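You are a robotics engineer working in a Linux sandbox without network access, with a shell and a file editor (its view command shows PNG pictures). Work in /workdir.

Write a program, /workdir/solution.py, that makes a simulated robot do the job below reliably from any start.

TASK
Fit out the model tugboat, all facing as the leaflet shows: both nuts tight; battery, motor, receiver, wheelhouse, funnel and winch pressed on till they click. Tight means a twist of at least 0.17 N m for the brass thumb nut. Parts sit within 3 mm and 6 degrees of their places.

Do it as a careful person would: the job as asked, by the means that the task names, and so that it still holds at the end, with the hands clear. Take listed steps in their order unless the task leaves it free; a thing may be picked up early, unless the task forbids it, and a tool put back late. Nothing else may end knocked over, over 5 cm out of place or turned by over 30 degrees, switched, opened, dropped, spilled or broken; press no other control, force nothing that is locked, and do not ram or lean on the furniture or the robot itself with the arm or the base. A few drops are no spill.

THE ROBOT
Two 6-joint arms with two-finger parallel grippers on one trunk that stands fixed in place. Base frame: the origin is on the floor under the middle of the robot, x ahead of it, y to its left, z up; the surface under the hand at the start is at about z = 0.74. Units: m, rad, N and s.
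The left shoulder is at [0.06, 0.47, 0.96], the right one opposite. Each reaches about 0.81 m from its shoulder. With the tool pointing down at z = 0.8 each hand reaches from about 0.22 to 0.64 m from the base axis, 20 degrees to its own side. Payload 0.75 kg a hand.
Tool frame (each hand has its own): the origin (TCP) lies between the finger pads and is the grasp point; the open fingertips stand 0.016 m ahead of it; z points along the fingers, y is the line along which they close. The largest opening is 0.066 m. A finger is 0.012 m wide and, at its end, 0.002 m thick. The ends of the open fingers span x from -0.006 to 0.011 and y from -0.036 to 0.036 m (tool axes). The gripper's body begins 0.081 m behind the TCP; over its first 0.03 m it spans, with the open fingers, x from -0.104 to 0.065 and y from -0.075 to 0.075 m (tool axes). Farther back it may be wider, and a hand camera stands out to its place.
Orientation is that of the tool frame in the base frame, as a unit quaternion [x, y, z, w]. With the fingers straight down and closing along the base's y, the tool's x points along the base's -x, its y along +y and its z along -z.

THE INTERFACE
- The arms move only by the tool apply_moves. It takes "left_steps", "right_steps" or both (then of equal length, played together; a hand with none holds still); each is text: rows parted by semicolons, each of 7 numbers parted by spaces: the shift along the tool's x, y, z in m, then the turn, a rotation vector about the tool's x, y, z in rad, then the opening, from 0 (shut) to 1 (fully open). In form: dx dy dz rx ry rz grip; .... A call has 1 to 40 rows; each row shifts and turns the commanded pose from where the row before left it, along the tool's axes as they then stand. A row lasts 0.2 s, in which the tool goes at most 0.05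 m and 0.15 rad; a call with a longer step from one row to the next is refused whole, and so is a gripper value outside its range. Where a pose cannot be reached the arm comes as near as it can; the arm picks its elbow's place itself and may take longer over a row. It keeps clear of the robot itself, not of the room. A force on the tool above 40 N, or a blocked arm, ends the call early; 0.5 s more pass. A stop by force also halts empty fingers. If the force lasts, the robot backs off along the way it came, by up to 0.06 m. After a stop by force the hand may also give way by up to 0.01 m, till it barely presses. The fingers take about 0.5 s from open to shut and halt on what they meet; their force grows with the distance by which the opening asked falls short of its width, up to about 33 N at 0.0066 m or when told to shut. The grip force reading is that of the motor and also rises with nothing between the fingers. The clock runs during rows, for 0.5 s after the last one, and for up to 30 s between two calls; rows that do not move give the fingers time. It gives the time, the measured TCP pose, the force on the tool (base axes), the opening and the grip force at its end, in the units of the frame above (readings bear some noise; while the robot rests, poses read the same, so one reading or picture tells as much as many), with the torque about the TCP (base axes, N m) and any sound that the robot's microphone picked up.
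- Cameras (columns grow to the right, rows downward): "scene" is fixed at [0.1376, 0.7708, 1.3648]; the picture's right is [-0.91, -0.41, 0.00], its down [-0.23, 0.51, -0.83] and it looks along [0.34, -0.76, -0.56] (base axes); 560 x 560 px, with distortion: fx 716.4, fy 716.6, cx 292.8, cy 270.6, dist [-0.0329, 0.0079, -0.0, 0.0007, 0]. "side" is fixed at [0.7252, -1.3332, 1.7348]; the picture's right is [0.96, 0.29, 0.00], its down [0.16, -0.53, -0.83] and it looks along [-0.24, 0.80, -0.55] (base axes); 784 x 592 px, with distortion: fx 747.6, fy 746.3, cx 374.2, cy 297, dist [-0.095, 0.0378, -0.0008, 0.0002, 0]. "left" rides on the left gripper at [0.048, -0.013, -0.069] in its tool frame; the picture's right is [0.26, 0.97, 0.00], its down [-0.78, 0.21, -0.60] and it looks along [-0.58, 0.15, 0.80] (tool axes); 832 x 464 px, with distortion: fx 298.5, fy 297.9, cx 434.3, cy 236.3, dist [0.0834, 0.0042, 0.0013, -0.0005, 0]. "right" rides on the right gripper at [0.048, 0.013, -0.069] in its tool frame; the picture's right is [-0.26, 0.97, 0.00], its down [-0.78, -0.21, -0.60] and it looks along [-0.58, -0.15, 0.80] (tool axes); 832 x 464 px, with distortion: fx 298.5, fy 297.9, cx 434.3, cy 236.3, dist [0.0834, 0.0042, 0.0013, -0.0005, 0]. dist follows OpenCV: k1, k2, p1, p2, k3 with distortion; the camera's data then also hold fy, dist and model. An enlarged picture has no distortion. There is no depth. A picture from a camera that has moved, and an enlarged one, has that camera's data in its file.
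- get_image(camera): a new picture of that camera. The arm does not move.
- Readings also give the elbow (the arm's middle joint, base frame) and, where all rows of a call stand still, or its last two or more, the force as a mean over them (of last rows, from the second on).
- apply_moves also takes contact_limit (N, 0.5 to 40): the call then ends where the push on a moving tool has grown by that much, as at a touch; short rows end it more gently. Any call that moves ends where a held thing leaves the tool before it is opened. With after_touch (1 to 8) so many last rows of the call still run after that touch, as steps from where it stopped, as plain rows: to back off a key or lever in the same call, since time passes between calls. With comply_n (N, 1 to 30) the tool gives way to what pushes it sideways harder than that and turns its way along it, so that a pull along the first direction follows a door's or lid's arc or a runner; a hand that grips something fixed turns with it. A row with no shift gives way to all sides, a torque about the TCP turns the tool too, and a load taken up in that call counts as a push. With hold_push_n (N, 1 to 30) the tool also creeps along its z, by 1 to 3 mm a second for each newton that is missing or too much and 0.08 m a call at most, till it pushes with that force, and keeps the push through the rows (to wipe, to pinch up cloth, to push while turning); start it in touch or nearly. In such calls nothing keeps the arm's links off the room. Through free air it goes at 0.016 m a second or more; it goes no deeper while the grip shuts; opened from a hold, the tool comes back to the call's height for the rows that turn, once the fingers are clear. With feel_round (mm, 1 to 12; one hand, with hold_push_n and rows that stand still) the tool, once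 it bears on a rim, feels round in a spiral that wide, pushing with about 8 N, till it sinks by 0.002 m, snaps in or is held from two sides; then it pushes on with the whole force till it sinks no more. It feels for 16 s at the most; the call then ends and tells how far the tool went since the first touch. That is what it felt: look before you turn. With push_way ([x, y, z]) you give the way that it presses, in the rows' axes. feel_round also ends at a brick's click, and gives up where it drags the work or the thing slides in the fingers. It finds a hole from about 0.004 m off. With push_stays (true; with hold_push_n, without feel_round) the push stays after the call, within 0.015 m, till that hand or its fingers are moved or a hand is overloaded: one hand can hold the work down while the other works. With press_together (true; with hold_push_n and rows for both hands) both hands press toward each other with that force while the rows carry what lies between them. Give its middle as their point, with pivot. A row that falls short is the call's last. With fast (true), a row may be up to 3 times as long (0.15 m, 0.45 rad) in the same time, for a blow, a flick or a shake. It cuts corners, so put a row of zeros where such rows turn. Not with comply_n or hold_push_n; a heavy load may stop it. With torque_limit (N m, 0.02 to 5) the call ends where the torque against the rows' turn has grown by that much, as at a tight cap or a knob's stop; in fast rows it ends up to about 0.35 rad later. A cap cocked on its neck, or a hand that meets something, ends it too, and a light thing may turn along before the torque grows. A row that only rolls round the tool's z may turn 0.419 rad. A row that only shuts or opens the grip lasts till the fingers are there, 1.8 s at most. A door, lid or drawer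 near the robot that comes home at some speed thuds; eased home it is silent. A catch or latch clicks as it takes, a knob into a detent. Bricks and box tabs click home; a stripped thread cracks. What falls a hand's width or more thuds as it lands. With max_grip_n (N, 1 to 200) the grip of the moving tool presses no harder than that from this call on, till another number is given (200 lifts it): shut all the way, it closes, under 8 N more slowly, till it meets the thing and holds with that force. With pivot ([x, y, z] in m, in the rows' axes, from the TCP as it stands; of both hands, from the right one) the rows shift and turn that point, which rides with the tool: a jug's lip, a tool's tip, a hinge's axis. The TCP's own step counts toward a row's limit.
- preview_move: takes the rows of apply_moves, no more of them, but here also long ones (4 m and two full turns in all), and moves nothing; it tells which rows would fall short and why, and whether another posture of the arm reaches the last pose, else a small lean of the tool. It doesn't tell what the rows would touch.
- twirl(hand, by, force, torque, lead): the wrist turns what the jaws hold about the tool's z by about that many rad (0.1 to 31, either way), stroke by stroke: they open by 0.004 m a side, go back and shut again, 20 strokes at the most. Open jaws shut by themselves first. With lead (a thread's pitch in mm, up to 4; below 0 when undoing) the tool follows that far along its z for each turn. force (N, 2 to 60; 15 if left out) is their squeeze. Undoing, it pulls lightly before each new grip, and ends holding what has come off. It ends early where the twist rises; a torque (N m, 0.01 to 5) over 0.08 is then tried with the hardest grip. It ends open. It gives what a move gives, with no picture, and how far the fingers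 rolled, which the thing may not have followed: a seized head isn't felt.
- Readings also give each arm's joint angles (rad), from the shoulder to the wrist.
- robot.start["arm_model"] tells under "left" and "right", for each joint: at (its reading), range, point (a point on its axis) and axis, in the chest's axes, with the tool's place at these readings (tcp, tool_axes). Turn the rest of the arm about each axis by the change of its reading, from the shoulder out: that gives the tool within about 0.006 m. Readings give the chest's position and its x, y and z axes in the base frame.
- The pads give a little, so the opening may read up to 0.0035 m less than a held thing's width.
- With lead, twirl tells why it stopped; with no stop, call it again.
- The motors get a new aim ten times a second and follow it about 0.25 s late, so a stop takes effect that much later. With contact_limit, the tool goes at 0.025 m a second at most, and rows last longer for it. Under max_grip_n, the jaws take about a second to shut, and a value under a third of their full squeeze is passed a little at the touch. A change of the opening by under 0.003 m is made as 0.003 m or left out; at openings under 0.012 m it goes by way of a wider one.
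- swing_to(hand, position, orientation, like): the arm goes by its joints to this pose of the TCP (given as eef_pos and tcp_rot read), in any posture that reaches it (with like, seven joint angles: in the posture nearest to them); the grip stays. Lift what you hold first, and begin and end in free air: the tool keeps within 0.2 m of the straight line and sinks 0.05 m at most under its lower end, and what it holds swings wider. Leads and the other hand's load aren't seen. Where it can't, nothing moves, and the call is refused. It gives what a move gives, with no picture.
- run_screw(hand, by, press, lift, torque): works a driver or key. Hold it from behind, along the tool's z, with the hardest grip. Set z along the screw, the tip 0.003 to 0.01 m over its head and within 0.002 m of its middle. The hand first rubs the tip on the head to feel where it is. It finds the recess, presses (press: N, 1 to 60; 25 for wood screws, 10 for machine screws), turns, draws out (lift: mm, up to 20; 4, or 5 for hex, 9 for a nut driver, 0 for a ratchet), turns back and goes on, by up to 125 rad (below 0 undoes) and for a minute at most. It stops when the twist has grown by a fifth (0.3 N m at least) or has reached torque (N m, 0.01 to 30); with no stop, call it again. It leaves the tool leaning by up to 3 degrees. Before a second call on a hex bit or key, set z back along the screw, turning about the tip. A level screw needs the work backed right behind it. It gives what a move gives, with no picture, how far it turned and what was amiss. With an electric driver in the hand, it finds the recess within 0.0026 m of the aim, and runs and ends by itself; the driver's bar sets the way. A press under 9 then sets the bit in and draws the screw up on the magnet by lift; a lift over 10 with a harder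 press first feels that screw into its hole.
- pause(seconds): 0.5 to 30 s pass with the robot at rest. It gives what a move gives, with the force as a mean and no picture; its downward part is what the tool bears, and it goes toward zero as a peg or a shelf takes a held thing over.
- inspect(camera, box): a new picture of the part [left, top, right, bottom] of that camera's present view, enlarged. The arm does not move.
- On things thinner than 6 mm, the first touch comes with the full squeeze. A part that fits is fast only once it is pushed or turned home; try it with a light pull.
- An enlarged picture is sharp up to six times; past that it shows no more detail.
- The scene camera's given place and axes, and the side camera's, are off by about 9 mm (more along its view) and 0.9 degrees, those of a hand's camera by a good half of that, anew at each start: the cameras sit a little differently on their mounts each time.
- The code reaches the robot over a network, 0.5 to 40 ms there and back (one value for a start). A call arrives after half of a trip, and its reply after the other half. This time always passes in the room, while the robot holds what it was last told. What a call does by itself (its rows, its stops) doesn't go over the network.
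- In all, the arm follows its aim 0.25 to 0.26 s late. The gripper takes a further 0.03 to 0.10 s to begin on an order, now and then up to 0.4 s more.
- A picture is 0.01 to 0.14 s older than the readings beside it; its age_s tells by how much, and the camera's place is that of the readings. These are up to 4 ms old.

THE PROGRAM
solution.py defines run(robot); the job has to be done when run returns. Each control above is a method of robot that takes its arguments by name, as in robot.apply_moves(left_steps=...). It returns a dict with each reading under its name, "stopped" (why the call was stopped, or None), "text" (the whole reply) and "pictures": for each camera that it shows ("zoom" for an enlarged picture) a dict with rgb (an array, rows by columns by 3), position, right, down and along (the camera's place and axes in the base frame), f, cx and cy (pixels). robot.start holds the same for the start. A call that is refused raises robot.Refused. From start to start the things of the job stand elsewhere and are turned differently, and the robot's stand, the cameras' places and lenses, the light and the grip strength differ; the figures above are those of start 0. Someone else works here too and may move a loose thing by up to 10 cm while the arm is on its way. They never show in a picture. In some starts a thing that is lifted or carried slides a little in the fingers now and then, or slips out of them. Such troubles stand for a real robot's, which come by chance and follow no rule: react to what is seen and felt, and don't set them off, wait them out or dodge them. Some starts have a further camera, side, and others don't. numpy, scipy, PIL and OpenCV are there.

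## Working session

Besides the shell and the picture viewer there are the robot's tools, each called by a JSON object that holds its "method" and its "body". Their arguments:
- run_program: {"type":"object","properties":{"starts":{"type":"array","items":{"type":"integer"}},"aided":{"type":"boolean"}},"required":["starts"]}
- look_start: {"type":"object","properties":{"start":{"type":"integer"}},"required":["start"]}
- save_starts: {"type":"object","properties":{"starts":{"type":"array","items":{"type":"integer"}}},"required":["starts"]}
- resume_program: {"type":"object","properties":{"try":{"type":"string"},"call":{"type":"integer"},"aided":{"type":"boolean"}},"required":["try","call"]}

Start 0 reads:
clock: 0.0
left_eef_pos: [0.3259, 0.1357, 0.9928]
left_tcp_rot: [0.001, 1.0, 0.007, -0.005]
left_force: [0.3, 0.4, 0.2]
left_torque: [-0.03, -0.01, 0.02]
left_width: 0.0661
left_grip_force: 0.0
left_joint angles: [0.899, 0.257, 0.0, 1.456, 0.0, 1.447, 0.895]
left_elbow: [0.1431, 0.365, 1.235]
right_eef_pos: [0.3726, -0.1875, 1.0021]
right_tcp_rot: [-0.002, 1.0, -0.005, -0.005]
right_force: [-0.8, -0.6, 0.2]
right_torque: [0.0, 0.01, -0.04]
right_width: 0.0661
right_grip_force: 0.1
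right_joint angles: [0.735, 0.23, 0.0, 1.464, 0.0, 1.463, 0.731]
right_elbow: [0.154, -0.385, 1.2391]
chest position: [0.0001, -0.0, 0.9599]
chest axes: [[1.0, 0.0004, 0.0], [-0.0004, 1.0, 0.0], [0.0, 0.0, 1.0]]
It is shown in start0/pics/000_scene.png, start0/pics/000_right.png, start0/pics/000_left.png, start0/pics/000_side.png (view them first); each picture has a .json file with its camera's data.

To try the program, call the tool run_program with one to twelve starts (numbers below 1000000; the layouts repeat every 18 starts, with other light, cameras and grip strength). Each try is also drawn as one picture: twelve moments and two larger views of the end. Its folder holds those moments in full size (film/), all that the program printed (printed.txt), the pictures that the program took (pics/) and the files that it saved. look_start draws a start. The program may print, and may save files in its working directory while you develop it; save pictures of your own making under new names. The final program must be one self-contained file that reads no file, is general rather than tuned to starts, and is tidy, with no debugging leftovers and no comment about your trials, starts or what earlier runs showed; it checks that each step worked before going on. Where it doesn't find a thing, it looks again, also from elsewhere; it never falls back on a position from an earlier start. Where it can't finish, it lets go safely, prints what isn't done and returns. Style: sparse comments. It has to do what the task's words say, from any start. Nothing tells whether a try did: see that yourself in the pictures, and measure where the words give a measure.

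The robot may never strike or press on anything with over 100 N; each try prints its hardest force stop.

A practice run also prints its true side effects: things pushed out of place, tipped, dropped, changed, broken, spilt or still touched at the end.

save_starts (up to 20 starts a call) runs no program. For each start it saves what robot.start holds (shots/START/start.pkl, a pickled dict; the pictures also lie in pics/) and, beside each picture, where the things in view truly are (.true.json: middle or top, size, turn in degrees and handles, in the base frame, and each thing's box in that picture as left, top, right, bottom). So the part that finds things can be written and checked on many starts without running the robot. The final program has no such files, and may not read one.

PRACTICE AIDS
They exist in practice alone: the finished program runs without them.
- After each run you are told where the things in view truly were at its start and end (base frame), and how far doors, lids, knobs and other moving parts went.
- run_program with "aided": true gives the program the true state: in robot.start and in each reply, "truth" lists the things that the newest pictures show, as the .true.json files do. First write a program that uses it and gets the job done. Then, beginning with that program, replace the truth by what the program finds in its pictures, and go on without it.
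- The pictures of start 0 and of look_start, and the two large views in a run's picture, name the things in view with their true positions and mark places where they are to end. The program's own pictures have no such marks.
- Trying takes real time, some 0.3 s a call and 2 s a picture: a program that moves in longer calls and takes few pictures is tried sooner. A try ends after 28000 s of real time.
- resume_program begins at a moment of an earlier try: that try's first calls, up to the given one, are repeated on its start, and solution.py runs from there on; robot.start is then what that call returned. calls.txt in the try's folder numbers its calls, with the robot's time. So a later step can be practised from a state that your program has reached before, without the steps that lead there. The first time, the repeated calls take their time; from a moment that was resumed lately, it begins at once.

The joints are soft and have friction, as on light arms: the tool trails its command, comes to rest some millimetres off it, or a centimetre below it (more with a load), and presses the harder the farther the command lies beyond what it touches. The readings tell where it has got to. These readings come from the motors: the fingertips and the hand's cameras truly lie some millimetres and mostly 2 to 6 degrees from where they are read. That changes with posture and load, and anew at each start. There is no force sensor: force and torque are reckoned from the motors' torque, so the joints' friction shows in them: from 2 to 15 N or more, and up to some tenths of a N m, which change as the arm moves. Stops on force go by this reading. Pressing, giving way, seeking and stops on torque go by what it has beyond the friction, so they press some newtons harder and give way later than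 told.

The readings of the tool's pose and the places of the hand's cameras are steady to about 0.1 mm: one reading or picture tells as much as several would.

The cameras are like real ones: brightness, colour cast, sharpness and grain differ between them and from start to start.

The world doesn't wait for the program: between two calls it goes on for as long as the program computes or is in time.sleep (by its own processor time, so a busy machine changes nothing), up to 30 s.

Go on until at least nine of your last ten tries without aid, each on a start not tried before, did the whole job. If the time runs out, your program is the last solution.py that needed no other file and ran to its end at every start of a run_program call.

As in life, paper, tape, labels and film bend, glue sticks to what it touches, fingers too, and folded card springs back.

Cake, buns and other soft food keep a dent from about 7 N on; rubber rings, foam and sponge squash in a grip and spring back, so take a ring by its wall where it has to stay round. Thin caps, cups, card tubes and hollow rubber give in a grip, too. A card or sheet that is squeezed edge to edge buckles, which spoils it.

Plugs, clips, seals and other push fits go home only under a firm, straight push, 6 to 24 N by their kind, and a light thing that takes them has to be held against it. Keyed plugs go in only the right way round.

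```bash
cd /workdir; ls -laR . | head -50; cat start0/pics/*.json; nproc; free -g; python3 -V; pip list 2>/dev/null
```

```text
.:
total 16
drwxr-xr-x  4 agent agent 4096 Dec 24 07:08 .
drwxr-xr-x 22 root  root  4096 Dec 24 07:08 ..
drwxr-xr-x  2 agent agent 4096 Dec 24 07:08 pics
drwxr-xr-x  3 agent agent 4096 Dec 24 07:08 start0

./pics:
total 8
drwxr-xr-x 2 agent agent 4096 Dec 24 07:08 .
drwxr-xr-x 4 agent agent 4096 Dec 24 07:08 ..

./start0:
total 12
drwxr-xr-x 3 agent agent 4096 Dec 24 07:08 .
drwxr-xr-x 4 agent agent 4096 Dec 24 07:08 ..
drwxr-xr-x 2 agent agent 4096 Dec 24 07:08 pics

./start0/pics:
total 2192
drwxr-xr-x 2 agent agent   4096 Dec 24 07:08 .
drwxr-xr-x 3 agent agent   4096 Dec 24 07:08 ..
-rw-r--r-- 1 agent agent    276 Jan  1  1970 000_left.json
-rw-r--r-- 1 agent agent 485798 Jan  1  1970 000_left.png
-rw-r--r-- 1 agent agent    278 Jan  1  1970 000_right.json
-rw-r--r-- 1 agent agent 574765 Jan  1  1970 000_right.png
-rw-r--r-- 1 agent agent    274 Jan  1  1970 000_scene.json
-rw-r--r-- 1 agent agent 495125 Jan  1  1970 000_scene.png
-rw-r--r-- 1 agent agent    274 Jan  1  1970 000_side.json
-rw-r--r-- 1 agent agent 658376 Jan  1  1970 000_side.png
{"position": [0.2783, 0.1223, 1.0625], "right": [-0.2526, 0.9675, 0.0153], "down": [0.7817, 0.1948, 0.5924], "along": [0.5702, 0.1616, -0.8055], "f": 298.5, "cx": 434.3, "cy": 236.3, "fy": 297.9, "dist": [0.0834, 0.0042, 0.0013, -0.0005, 0], "model": "radial", "age_s": 0.092}{"position": [0.3247, -0.1731, 1.0712], "right": [0.2535, 0.9673, -0.0119], "down": [0.7816, -0.1976, 0.5917], "along": [0.5699, -0.1594, -0.806], "f": 298.5, "cx": 434.3, "cy": 236.3, "fy": 297.9, "dist": [0.0834, 0.0042, 0.0013, -0.0005, 0], "model": "radial", "age_s": 0.096}{"position": [0.1376, 0.7708, 1.3648], "right": [-0.9133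, -0.4073, 0.0], "down": [-0.2282, 0.5118, -0.8283], "along": [0.3374, -0.7564, -0.5604], "f": 716.4, "cx": 292.8, "cy": 270.6, "fy": 716.6, "dist": [-0.0329, 0.0079, -0.0, 0.0007, 0], "model": "radial", "age_s": 0.09}{"position": [0.7252, -1.3332, 1.7348], "right": [0.9579, 0.287, 0.0], "down": [0.158, -0.5273, -0.8349], "along": [-0.2396, 0.7997, -0.5505], "f": 747.6, "cx": 374.2, "cy": 297.0, "fy": 746.3, "dist": [-0.095, 0.0378, -0.0008, 0.0002, 0], "model": "radial", "age_s": 0.099}2
               total        used        free      shared  buff/cache   available
Mem:               3           0           3           0           0           3
Swap:              0           0           0
Python 3.13.15
```

View /workdir/start0/pics/000_scene.png

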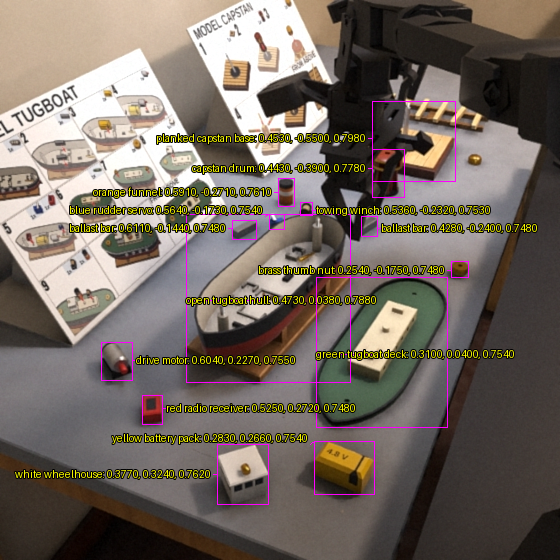

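View /workdir/start0/pics/000_right.png

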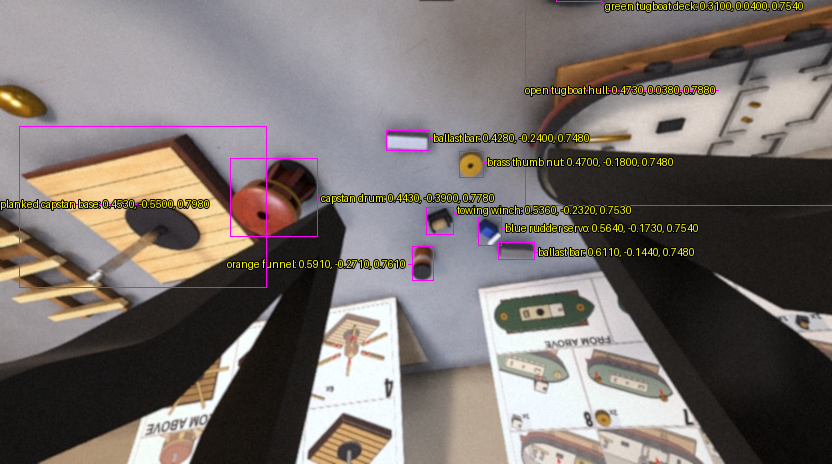

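View /workdir/start0/pics/000_left.png

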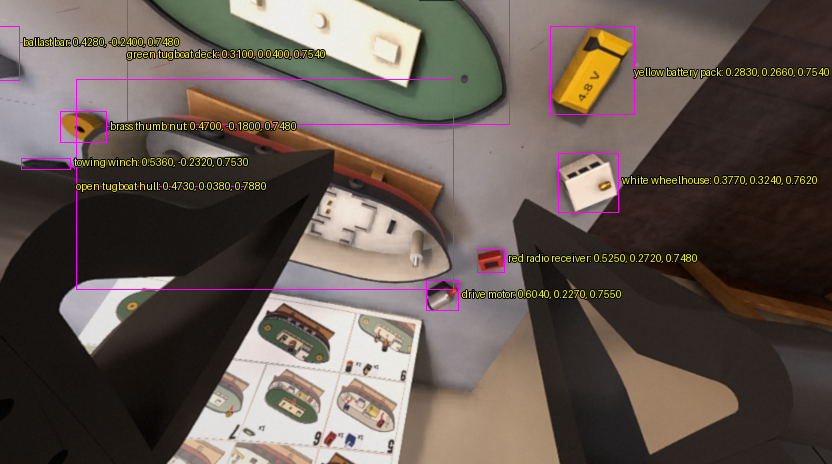

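View /workdir/start0/pics/000_side.png

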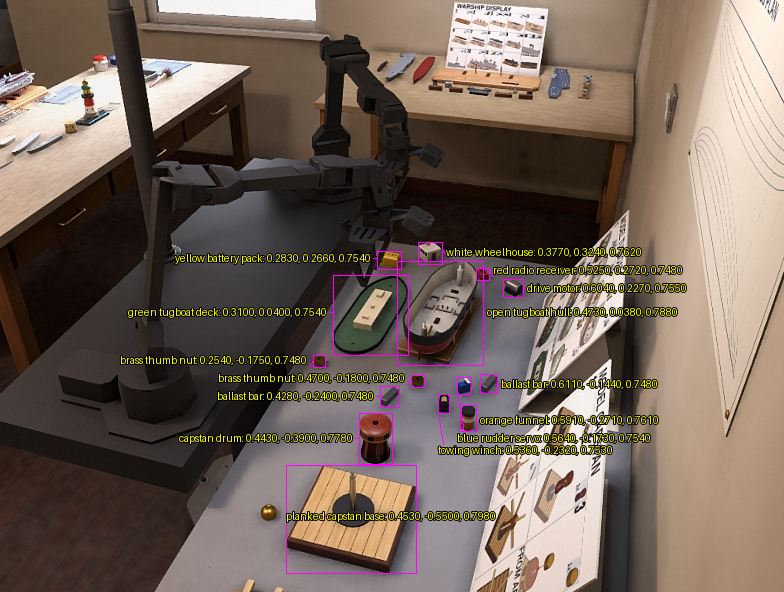

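{"method": "save_starts", "body": {"starts": [0,1,2,3,4,5,6,7,8,9,10,11,12,13,14,15,16,17]}}

```text
shots/0: start.pkl, pics/000_scene.true.json, pics/000_right.true.json, pics/000_left.true.json, pics/000_side.true.json
shots/1: start.pkl, pics/000_scene.true.json, pics/000_right.true.json, pics/000_left.true.json, pics/000_side.true.json
shots/2: start.pkl, pics/000_scene.true.json, pics/000_right.true.json, pics/000_left.true.json, pics/000_side.true.json
shots/3: start.pkl, pics/000_scene.true.json, pics/000_right.true.json, pics/000_left.true.json, pics/000_side.true.json
shots/4: start.pkl, pics/000_scene.true.json, pics/000_right.true.json, pics/000_left.true.json, pics/000_side.true.json
shots/5: start.pkl, pics/000_scene.true.json, pics/000_right.true.json, pics/000_left.true.json, pics/000_side.true.json
shots/6: start.pkl, pics/000_scene.true.json, pics/000_right.true.json, pics/000_left.true.json, pics/000_side.true.json
shots/7: start.pkl, pics/000_scene.true.json, pics/000_right.true.json, pics/000_left.true.json, pics/000_side.true.json
shots/8: start.pkl, pics/000_scene.true.json, pics/000_right.true.json, pics/000_left.true.json, pics/000_side.true.json
shots/9: start.pkl, pics/000_scene.true.json, pics/000_right.true.json, pics/000_left.true.json, pics/000_side.true.json
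shots/10: start.pkl, pics/000_scene.true.json, pics/000_right.true.json, pics/000_left.true.json, pics/000_side.true.json
shots/11: start.pkl, pics/000_scene.true.json, pics/000_right.true.json, pics/000_left.true.json, pics/000_side.true.json
shots/12: start.pkl, pics/000_scene.true.json, pics/000_right.true.json, pics/000_left.true.json, pics/000_side.true.json
shots/13: start.pkl, pics/000_scene.true.json, pics/000_right.true.json, pics/000_left.true.json, pics/000_side.true.json
shots/14: start.pkl, pics/000_scene.true.json, pics/000_right.true.json, pics/000_left.true.json, pics/000_side.true.json
shots/15: start.pkl, pics/000_scene.true.json, pics/000_right.true.json, pics/000_left.true.json, pics/000_side.true.json
shots/16: start.pkl, pics/000_scene.true.json, pics/000_right.true.json, pics/000_left.true.json, pics/000_side.true.json
shots/17: start.pkl, pics/000_scene.true.json, pics/000_right.true.json, pics/000_left.true.json, pics/000_side.true.json
```

```bash
cd /workdir; ls -R shots | head -40; python3 -c "
import cv2, numpy, scipy, PIL; print(cv2.__version__, numpy.__version__, scipy.__version__, PIL.__version__)"; python3 -c "import matplotlib; print(matplotlib.__version__)"; python3 -c "import torch"; python3 -c "import sklearn"; which gcc g++ cc
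```

```text
shots:
0
1
10
11
12
13
14
15
16
17
2
3
4
5
6
7
8
9

shots/0:
pics
start.pkl

shots/0/pics:
000_left.json
000_left.png
000_left.true.json
000_right.json
000_right.png
000_right.true.json
000_scene.json
000_scene.png
000_scene.true.json
000_side.json
000_side.png
000_side.true.json

shots/1:
pics
4.12.0 2.3.5 1.16.1 12.3.0Traceback (most recent call last):
  File "<string>", line 1, in <module>
    import matplotlib; print(matplotlib.__version__)
    ^^^^^^^^^^^^^^^^^
ModuleNotFoundError: No module named 'matplotlib'
Traceback (most recent call last):
  File "<string>", line 1, in <module>
    import torch
ModuleNotFoundError: No module named 'torch'
Traceback (most recent call last):
  File "<string>", line 1, in <module>
    import sklearn
ModuleNotFoundError: No module named 'sklearn'
which: no gcc in (/usr/local/sbin:/usr/local/bin:/usr/sbin:/usr/bin:/sbin:/bin)
which: no g++ in (/usr/local/sbin:/usr/local/bin:/usr/sbin:/usr/bin:/sbin:/bin)
which: no cc in (/usr/local/sbin:/usr/local/bin:/usr/sbin:/usr/bin:/sbin:/bin)
```

```bash
cd /workdir; cat shots/0/pics/000_scene.true.json; echo; cat shots/0/pics/000_side.true.json; python3 -c "
import pickle
d=pickle.load(open('shots/0/start.pkl','rb'))
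for k,v in d.items():
    if k=='pictures':
        for c,p in v.items():
            print(c,{a:(b if a!='rgb' else b.shape) for a,b in p.items()})
    else: print(k,v)
"
```

```text
{"time_s": 0.0, "things": [{"name": "open tugboat hull", "centre": [0.473, 0.038, 0.788], "size": [0.327, 0.119, 0.096], "yaw": -96.0, "tilt": 0, "foot_top_z": [0.74, 0.836], "box": [186, 214, 350, 382]}, {"name": "green tugboat deck", "centre": [0.31, 0.04, 0.754], "size": [0.328, 0.113, 0.029], "yaw": -94.0, "tilt": 0, "foot_top_z": [0.74, 0.769], "box": [316, 277, 447, 427]}, {"name": "blue rudder servo", "centre": [0.564, -0.173, 0.754], "size": [0.023, 0.02, 0.029], "yaw": 40.0, "tilt": 0, "foot_top_z": [0.74, 0.769], "box": [269, 214, 284, 229]}, {"name": "ballast bar", "centre": [0.611, -0.144, 0.748], "size": [0.044, 0.014, 0.016], "yaw": -109.0, "tilt": 0, "foot_top_z": [0.74, 0.756], "box": [232, 220, 256, 239]}, {"name": "ballast bar", "centre": [0.428, -0.24, 0.748], "size": [0.044, 0.014, 0.016], "yaw": 72.0, "tilt": 0, "foot_top_z": [0.74, 0.756], "box": [361, 216, 377, 236]}, {"name": "yellow battery pack", "centre": [0.283, 0.266, 0.754], "size": [0.056, 0.03, 0.029], "yaw": 176.0, "tilt": 0, "foot_top_z": [0.74, 0.769], "box": [314, 441, 374, 494]}, {"name": "drive motor", "centre": [0.604, 0.227, 0.755], "size": [0.049, 0.026, 0.031], "yaw": 147.0, "tilt": 0, "foot_top_z": [0.74, 0.771], "box": [101, 342, 132, 380]}, {"name": "red radio receiver", "centre": [0.525, 0.272, 0.748], "size": [0.022, 0.032, 0.016], "yaw": 34.0, "tilt": 0, "foot_top_z": [0.74, 0.756], "box": [142, 395, 162, 424]}, {"name": "brass thumb nut", "centre": [0.47, -0.18, 0.748], "size": [0.025, 0.025, 0.016], "yaw": 79.0, "tilt": 0, "foot_top_z": [0.74, 0.756]}, {"name": "brass thumb nut", "centre":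 [0.254, -0.175, 0.748], "size": [0.025, 0.025, 0.016], "yaw": 144.0, "tilt": 0, "foot_top_z": [0.74, 0.756], "box": [451, 261, 468, 277]}, {"name": "white wheelhouse", "centre": [0.377, 0.324, 0.762], "size": [0.043, 0.043, 0.043], "yaw": -44.0, "tilt": 0, "foot_top_z": [0.74, 0.783], "box": [217, 444, 268, 504]}, {"name": "orange funnel", "centre": [0.591, -0.271, 0.761], "size": [0.026, 0.026, 0.042], "yaw": 119.0, "tilt": 0, "foot_top_z": [0.74, 0.782], "box": [278, 178, 294, 206]}, {"name": "towing winch", "centre": [0.536, -0.232, 0.753], "size": [0.02, 0.028, 0.026], "yaw": 12.0, "tilt": 0, "foot_top_z": [0.74, 0.766], "box": [300, 202, 312, 215]}, {"name": "capstan drum", "centre": [0.443, -0.39, 0.778], "size": [0.058, 0.058, 0.076], "yaw": -90.0, "tilt": 0, "foot_top_z": [0.74, 0.816], "box": [372, 149, 404, 197]}, {"name": "planked capstan base", "centre": [0.453, -0.55, 0.798], "size": [0.17, 0.17, 0.116], "yaw": -90.0, "tilt": 0, "foot_top_z": [0.74, 0.856], "box": [372, 101, 455, 181]}]}
{"time_s": 0.0, "things": [{"name": "open tugboat hull", "centre": [0.473, 0.038, 0.788], "size": [0.327, 0.119, 0.096], "yaw": -96.0, "tilt": 0, "foot_top_z": [0.74, 0.836], "box": [397, 261, 483, 365]}, {"name": "green tugboat deck", "centre": [0.31, 0.04, 0.754], "size": [0.328, 0.113, 0.029], "yaw": -94.0, "tilt": 0, "foot_top_z": [0.74, 0.769], "box": [333, 275, 408, 355]}, {"name": "blue rudder servo", "centre": [0.564, -0.173, 0.754], "size": [0.023, 0.02, 0.029], "yaw": 40.0, "tilt": 0, "foot_top_z": [0.74, 0.769], "box": [457, 377, 471, 394]}, {"name": "ballast bar", "centre": [0.611, -0.144, 0.748], "size": [0.044, 0.014, 0.016], "yaw": -109.0, "tilt": 0, "foot_top_z": [0.74, 0.756], "box": [480, 374, 497, 393]}, {"name": "ballast bar", "centre": [0.428, -0.24, 0.748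], "size": [0.044, 0.014, 0.016], "yaw": 72.0, "tilt": 0, "foot_top_z": [0.74, 0.756], "box": [380, 386, 399, 407]}, {"name": "yellow battery pack", "centre": [0.283, 0.266, 0.754], "size": [0.056, 0.03, 0.029], "yaw": 176.0, "tilt": 0, "foot_top_z": [0.74, 0.769], "box": [377, 251, 401, 269]}, {"name": "drive motor", "centre": [0.604, 0.227, 0.755], "size": [0.049, 0.026, 0.031], "yaw": 147.0, "tilt": 0, "foot_top_z": [0.74, 0.771], "box": [503, 279, 523, 297]}, {"name": "red radio receiver", "centre": [0.525, 0.272, 0.748], "size": [0.022, 0.032, 0.016], "yaw": 34.0, "tilt": 0, "foot_top_z": [0.74, 0.756], "box": [476, 268, 489, 280]}, {"name": "brass thumb nut", "centre": [0.47, -0.18, 0.748], "size": [0.025, 0.025, 0.016], "yaw": 79.0, "tilt": 0, "foot_top_z": [0.74, 0.756], "box": [411, 375, 424, 387]}, {"name": "brass thumb nut", "centre": [0.254, -0.175, 0.748], "size": [0.025, 0.025, 0.016], "yaw": 144.0, "tilt": 0, "foot_top_z": [0.74, 0.756], "box": [313, 355, 325, 367]}, {"name": "white wheelhouse", "centre": [0.377, 0.324, 0.762], "size": [0.043, 0.043, 0.043], "yaw": -44.0, "tilt": 0, "foot_top_z": [0.74, 0.783], "box": [418, 242, 442, 264]}, {"name": "orange funnel", "centre": [0.591, -0.271, 0.761], "size": [0.026, 0.026, 0.042], "yaw": 119.0, "tilt": 0, "foot_top_z": [0.74, 0.782], "box": [460, 405, 476, 431]}, {"name": "towing winch", "centre": [0.536, -0.232, 0.753], "size": [0.02, 0.028, 0.026], "yaw": 12.0, "tilt": 0, "foot_top_z": [0.74, 0.766], "box": [438, 394, 449, 413]}, {"name": "capstan drum", "centre": [0.443, -0.39, 0.778], "size": [0.058, 0.058, 0.076], "yaw": -90.0, "tilt": 0, "foot_top_z": [0.74, 0.816], "box": [359, 413, 392, 464]}, {"name": "planked capstan base", "centre": [0.453, -0.55, 0.798], "size": [0.17, 0.17, 0.116], "yaw": -90.0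, "tilt": 0, "foot_top_z": [0.74, 0.856], "box": [286, 465, 416, 573]}]}stopped None
text clock: 0.0
left_eef_pos: [0.3259, 0.1357, 0.9928]
left_tcp_rot: [0.001, 1.0, 0.007, -0.005]
left_force: [0.3, 0.4, 0.2]
left_torque: [-0.03, -0.01, 0.02]
left_width: 0.0661
left_grip_force: 0.0
left_joint angles: [0.899, 0.257, 0.0, 1.456, 0.0, 1.447, 0.895]
left_elbow: [0.1431, 0.365, 1.235]
right_eef_pos: [0.3726, -0.1875, 1.0021]
right_tcp_rot: [-0.002, 1.0, -0.005, -0.005]
right_force: [-0.8, -0.6, 0.2]
right_torque: [0.0, 0.01, -0.04]
right_width: 0.0661
right_grip_force: 0.1
right_joint angles: [0.735, 0.23, 0.0, 1.464, 0.0, 1.463, 0.731]
right_elbow: [0.154, -0.385, 1.2391]
chest position: [0.0001, -0.0, 0.9599]
chest axes: [[1.0, 0.0004, 0.0], [-0.0004, 1.0, 0.0], [0.0, 0.0, 1.0]]
clock 0.0
left_eef_pos [0.3259, 0.1357, 0.9928]
left_tcp_rot [0.001, 1.0, 0.007, -0.005]
left_force [0.3, 0.4, 0.2]
left_torque [-0.03, -0.01, 0.02]
left_width 0.0661
left_grip_force 0.0
left_joint angles [0.899, 0.257, 0.0, 1.456, 0.0, 1.447, 0.895]
left_elbow [0.1431, 0.365, 1.235]
right_eef_pos [0.3726, -0.1875, 1.0021]
right_tcp_rot [-0.002, 1.0, -0.005, -0.005]
right_force [-0.8, -0.6, 0.2]
right_torque [0.0, 0.01, -0.04]
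right_width 0.0661
right_grip_force 0.1
right_joint angles [0.735, 0.23, 0.0, 1.464, 0.0, 1.463, 0.731]
right_elbow [0.154, -0.385, 1.2391]
chest position [0.0001, -0.0, 0.9599]
chest axes [[1.0, 0.0004, 0.0], [-0.0004, 1.0, 0.0], [0.0, 0.0, 1.0]]
scene {'position': array([0.1376, 0.7708, 1.3648]), 'right': array([-0.9133, -0.4073,  0.    ]), 'down': array([-0.2282,  0.5118, -0.8283]), 'along': array([ 0.3374, -0.7564, -0.5604]), 'f': 716.4, 'cx': 292.8, 'cy': 270.6, 'fy': 716.6, 'dist': array([-0.0329,  0.0079, -0.    ,  0.0007,  0.    ]), 'model': 'radial', 'age_s': 0.09, 'rgb': (560, 560, 3)}
right {'position': array([ 0.3247, -0.1731,  1.0712]), 'right': array([ 0.2535,  0.9673, -0.0119]), 'down': array([ 0.7816, -0.1976,  0.5917]), 'along': array([ 0.5699, -0.1594, -0.806 ]), 'f': 298.5, 'cx': 434.3, 'cy': 236.3, 'fy': 297.9, 'dist': array([ 0.0834,  0.0042,  0.0013, -0.0005,  0.    ]), 'model': 'radial', 'age_s': 0.096, 'rgb': (464, 832, 3)}
left {'position': array([0.2783, 0.1223, 1.0625]), 'right': array([-0.2526,  0.9675,  0.0153]), 'down': array([0.7817, 0.1948, 0.5924]), 'along': array([ 0.5702,  0.1616, -0.8055]), 'f': 298.5, 'cx': 434.3, 'cy': 236.3, 'fy': 297.9, 'dist': array([ 0.0834,  0.0042,  0.0013, -0.0005,  0.    ]), 'model': 'radial', 'age_s': 0.092, 'rgb': (464, 832, 3)}
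side {'position': array([ 0.7252, -1.3332,  1.7348]), 'right': array([0.9579, 0.287 , 0.    ]), 'down': array([ 0.158 , -0.5273, -0.8349]), 'along': array([-0.2396,  0.7997, -0.5505]), 'f': 747.6, 'cx': 374.2, 'cy': 297.0, 'fy': 746.3, 'dist': array([-0.095 ,  0.0378, -0.0008,  0.0002,  0.    ]), 'model': 'radial', 'age_s': 0.099, 'rgb': (592, 784, 3)}
arm_model {'left': {'at': [0.89884, 0.25691, 0.0, 1.4556, -0.00017, 1.4467, 0.89535], 'range': [[-3.05433, 3.05433], [-1.81514, 1.22173], [0.0, 0.0], [0.03491, 3.10669], [-3.05433, 3.05433], [-1.8326, 2.19911], [-3.05433, 3.05433]], 'point': [[0.06, 0.47, -0.048], [0.06, 0.47, 0.0], [0.06, 0.47, 0.0], [0.1433, 0.3653, 0.275], [0.2665, 0.2103, 0.2468], [0.3282, 0.1328, 0.2327], [0.327, 0.1343, 0.1279]], 'axis': [[0.0, 0.0, -1.0], [0.7827, 0.6225, 0.0], [0.0, 0.0, 0.0], [0.7827, 0.6225, 0.0], [-0.6162, 0.7748, 0.1412], [0.7827, 0.6224, 0.0002], [0.0108, -0.0139, 0.9998]], 'slides': [False, False, False, False, False, False, False], 'tcp': [0.3261, 0.1356, 0.0329], 'tool_axes': [[-0.9999, 0.0027, 0.01], [0.0029, 0.9999, 0.0139], [-0.01, 0.0139, -0.9999]]}, 'right': {'at': [0.73496, 0.22951, 0.0, 1.46433, -0.00017, 1.46206, 0.73129], 'range': [[-3.05433, 3.05433], [-1.81514, 1.22173], [0.0, 0.0], [0.03491, 3.10669], [-3.05433, 3.05433], [-1.8326, 2.19911], [-3.05433, 3.05433]], 'point': [[0.06, -0.47, -0.0481], [0.06, -0.47, 0.0], [0.06, -0.47, 0.0], [0.1537, -0.3853, 0.2786], [0.3009, -0.2522, 0.254], [0.3745, -0.1857, 0.2418], [0.3734, -0.1867, 0.137]], 'axis': [[0.0, 0.0, 1.0], [-0.6706, 0.7418, 0.0], [0.0, 0.0, 0.0], [-0.6706, 0.7418, 0.0], [0.7362, 0.6655, -0.1227], [-0.6706, 0.7418, -0.0001], [-0.0105, -0.0097, -0.9999]], 'slides': [False, False, False, False, False, False, False], 'tcp': [0.3725, -0.1876, 0.042], 'tool_axes':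 [[-0.9999, -0.003, 0.0097], [-0.0031, 0.9999, -0.0096], [-0.0097, -0.0097, -0.9999]]}}
```

```bash
cd /workdir; mkdir -p v; python3 -c "
import cv2,numpy as np,os
for g in range(2):
    ims=[cv2.imread(f'shots/{s}/pics/000_scene.png') for s in range(g*9,g*9+9)]
    for s,i in enumerate(ims): print(i.shape); cv2.putText(i,str(s+g*9),(10,30),0,1,(0,255,0),2)
    ims=[cv2.resize(i,(560,560)) for i in ims]
    cv2.imwrite(f'v/m{g}.png',np.vstack([np.hstack(ims[r*3:r*3+3]) for r in range(3)]))
import json
for s in range(18):
    print(s, sorted(f for f in os.listdir(f'shots/{s}/pics') if f.endswith('png')))
    print('  ',open(f'shots/{s}/pics/000_scene.json').read())
"
```

```text
(560, 560, 3)
(560, 560, 3)
(560, 560, 3)
(560, 560, 3)
(560, 560, 3)
(560, 560, 3)
(560, 560, 3)
(560, 560, 3)
(560, 560, 3)
(560, 560, 3)
(560, 560, 3)
(560, 560, 3)
(560, 560, 3)
(560, 560, 3)
(560, 560, 3)
(560, 560, 3)
(560, 560, 3)
(560, 560, 3)
0 ['000_left.png', '000_right.png', '000_scene.png', '000_side.png']
   {"position": [0.1376, 0.7708, 1.3648], "right": [-0.9133, -0.4073, 0.0], "down": [-0.2282, 0.5118, -0.8283], "along": [0.3374, -0.7564, -0.5604], "f": 716.4, "cx": 292.8, "cy": 270.6, "fy": 716.6, "dist": [-0.0329, 0.0079, -0.0, 0.0007, 0], "model": "radial", "age_s": 0.09}
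1 ['000_left.png', '000_right.png', '000_scene.png', '000_side.png']
   {"position": [0.1012, 0.6619, 1.504], "right": [-0.897, -0.442, 0.0], "down": [-0.3201, 0.6496, -0.6896], "along": [0.3048, -0.6186, -0.7242], "f": 522.5, "cx": 292.8, "cy": 270.6, "fy": 522.6, "dist": [-0.0329, 0.0079, -0.0, 0.0007, 0], "model": "radial", "age_s": 0.093}
2 ['000_left.png', '000_right.png', '000_scene.png', '000_side.png']
   {"position": [0.3832, 0.7532, 1.4951], "right": [-0.985, -0.1728, 0.0], "down": [-0.1227, 0.6991, -0.7044], "along": [0.1218, -0.6938, -0.7098], "f": 545.6, "cx": 292.8, "cy": 270.6, "fy": 545.8, "dist": [-0.0329, 0.0079, -0.0, 0.0007, 0], "model": "radial", "age_s": 0.024}
3 ['000_left.png', '000_right.png', '000_scene.png', '000_side.png']
   {"position": [0.1132, 0.9966, 1.6976], "right": [-0.9515, -0.3077, 0.0], "down": [-0.2112, 0.6532, -0.7272], "along": [0.2237, -0.6919, -0.6865], "f": 709.2, "cx": 292.8, "cy": 270.6, "fy": 709.4, "dist": [-0.0329, 0.0079, -0.0, 0.0007, 0], "model": "radial", "age_s": 0.114}
4 ['000_left.png', '000_right.png', '000_scene.png', '000_side.png']
   {"position": [0.1546, 0.5861, 1.5164], "right": [-0.8217, -0.5699, 0.0], "down": [-0.4412, 0.6362, -0.6329], "along": [0.3607, -0.52, -0.7743], "f": 560.7, "cx": 292.8, "cy": 270.6, "fy": 560.8, "dist": [-0.0329, 0.0079, -0.0, 0.0007, 0], "model": "radial", "age_s": 0.038}
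5 ['000_left.png', '000_right.png', '000_scene.png', '000_side.png']
   {"position": [0.296, -0.6524, 1.3962], "right": [0.9748, -0.2229, 0.0], "down": [-0.1404, -0.6139, -0.7768], "along": [0.1731, 0.7573, -0.6298], "f": 599.8, "cx": 292.8, "cy": 270.6, "fy": 600.0, "dist": [-0.0329, 0.0079, -0.0, 0.0007, 0], "model": "radial", "age_s": 0.023}
6 ['000_left.png', '000_right.png', '000_scene.png', '000_side.png']
   {"position": [0.0955, -0.5338, 1.9136], "right": [0.8862, -0.4633, 0.0], "down": [-0.3861, -0.7386, -0.5527], "along": [0.256, 0.4898, -0.8334], "f": 750.4, "cx": 292.8, "cy": 270.6, "fy": 750.6, "dist": [-0.0329, 0.0079, -0.0, 0.0007, 0], "model": "radial", "age_s": 0.041}
7 ['000_left.png', '000_right.png', '000_scene.png', '000_side.png']
   {"position": [0.7734, 0.9293, 1.7425], "right": [-0.8931, 0.4499, 0.0], "down": [0.3292, 0.6534, -0.6817], "along": [-0.3067, -0.6088, -0.7317], "f": 750.4, "cx": 292.8, "cy": 270.6, "fy": 750.6, "dist": [-0.0329, 0.0079, -0.0, 0.0007, 0], "model": "radial", "age_s": 0.033}
8 ['000_left.png', '000_right.png', '000_scene.png', '000_side.png']
   {"position": [0.0919, 0.9465, 1.7133], "right": [-0.8921, -0.4518, 0.0], "down": [-0.3127, 0.6173, -0.7219], "along": [0.3262, -0.644, -0.692], "f": 750.4, "cx": 292.8, "cy": 270.6, "fy": 750.6, "dist": [-0.0329, 0.0079, -0.0, 0.0007, 0], "model": "radial", "age_s": 0.092}
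9 ['000_left.png', '000_right.png', '000_scene.png', '000_side.png']
   {"position": [0.7376, -1.0597, 1.5565], "right": [0.9443, 0.3291, 0.0], "down": [0.1925, -0.5524, -0.811], "along": [-0.2669, 0.7658, -0.585], "f": 750.4, "cx": 292.8, "cy": 270.6, "fy": 750.6, "dist": [-0.0329, 0.0079, -0.0, 0.0007, 0], "model": "radial", "age_s": 0.088}
10 ['000_left.png', '000_right.png', '000_scene.png', '000_side.png']
   {"position": [0.3687, -0.5739, 1.3537], "right": [0.9837, -0.1797, 0.0], "down": [-0.107, -0.5856, -0.8035], "along": [0.1444, 0.7904, -0.5953], "f": 663.4, "cx": 292.8, "cy": 270.6, "fy": 663.5, "dist": [-0.0329, 0.0079, -0.0, 0.0007, 0], "model": "radial", "age_s": 0.104}
11 ['000_left.png', '000_right.png', '000_scene.png', '000_side.png']
   {"position": [0.2296, 0.7443, 1.3862], "right": [-0.9532, -0.3024, 0.0], "down": [-0.1843, 0.5808, -0.7929], "along": [0.2398, -0.7558, -0.6093], "f": 583.3, "cx": 292.8, "cy": 270.6, "fy": 583.4, "dist": [-0.0329, 0.0079, -0.0, 0.0007, 0], "model": "radial", "age_s": 0.052}
12 ['000_left.png', '000_right.png', '000_scene.png', '000_side.png']
   {"position": [0.1539, -0.6402, 1.4918], "right": [0.8865, -0.4627, 0.0], "down": [-0.3117, -0.5971, -0.7391], "along": [0.342, 0.6553, -0.6736], "f": 665.0, "cx": 292.8, "cy": 270.6, "fy": 665.1, "dist": [-0.0329, 0.0079, -0.0, 0.0007, 0], "model": "radial", "age_s": 0.078}
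13 ['000_left.png', '000_right.png', '000_scene.png', '000_side.png']
   {"position": [-0.0608, 0.7126, 1.8411], "right": [-0.8368, -0.5474, 0.0], "down": [-0.4382, 0.6698, -0.5995], "along": [0.3282, -0.5017, -0.8004], "f": 716.6, "cx": 292.8, "cy": 270.6, "fy": 716.8, "dist": [-0.0329, 0.0079, -0.0, 0.0007, 0], "model": "radial", "age_s": 0.121}
14 ['000_left.png', '000_right.png', '000_scene.png', '000_side.png']
   {"position": [0.0463, -0.9271, 1.6578], "right": [0.874, -0.4859, 0.0], "down": [-0.3104, -0.5583, -0.7694], "along": [0.3738, 0.6724, -0.6388], "f": 750.4, "cx": 292.8, "cy": 270.6, "fy": 750.6, "dist": [-0.0329, 0.0079, -0.0, 0.0007, 0], "model": "radial", "age_s": 0.083}
15 ['000_left.png', '000_right.png', '000_scene.png', '000_side.png']
   {"position": [0.757, -0.4048, 1.5539], "right": [0.733, 0.6802, 0.0], "down": [0.554, -0.597, -0.5802], "along": [-0.3946, 0.4253, -0.8145], "f": 519.9, "cx": 292.8, "cy": 270.6, "fy": 520.1, "dist": [-0.0329, 0.0079, -0.0, 0.0007, 0], "model": "radial", "age_s": 0.072}
16 ['000_left.png', '000_right.png', '000_scene.png', '000_side.png']
   {"position": [-0.4081, -1.0105, 2.049], "right": [0.8042, -0.5943, 0.0], "down": [-0.4133, -0.5592, -0.7187], "along": [0.4272, 0.578, -0.6953], "f": 750.4, "cx": 292.8, "cy": 270.6, "fy": 750.6, "dist": [-0.0329, 0.0079, -0.0, 0.0007, 0], "model": "radial", "age_s": 0.043}
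17 ['000_left.png', '000_right.png', '000_scene.png', '000_side.png']
   {"position": [0.6495, -0.5753, 1.8763], "right": [0.9424, 0.3344, 0.0], "down": [0.2848, -0.8025, -0.5244], "along": [-0.1754, 0.4942, -0.8515], "f": 750.4, "cx": 292.8, "cy": 270.6, "fy": 750.6, "dist": [-0.0329, 0.0079, -0.0, 0.0007, 0], "model": "radial", "age_s": 0.047}
```

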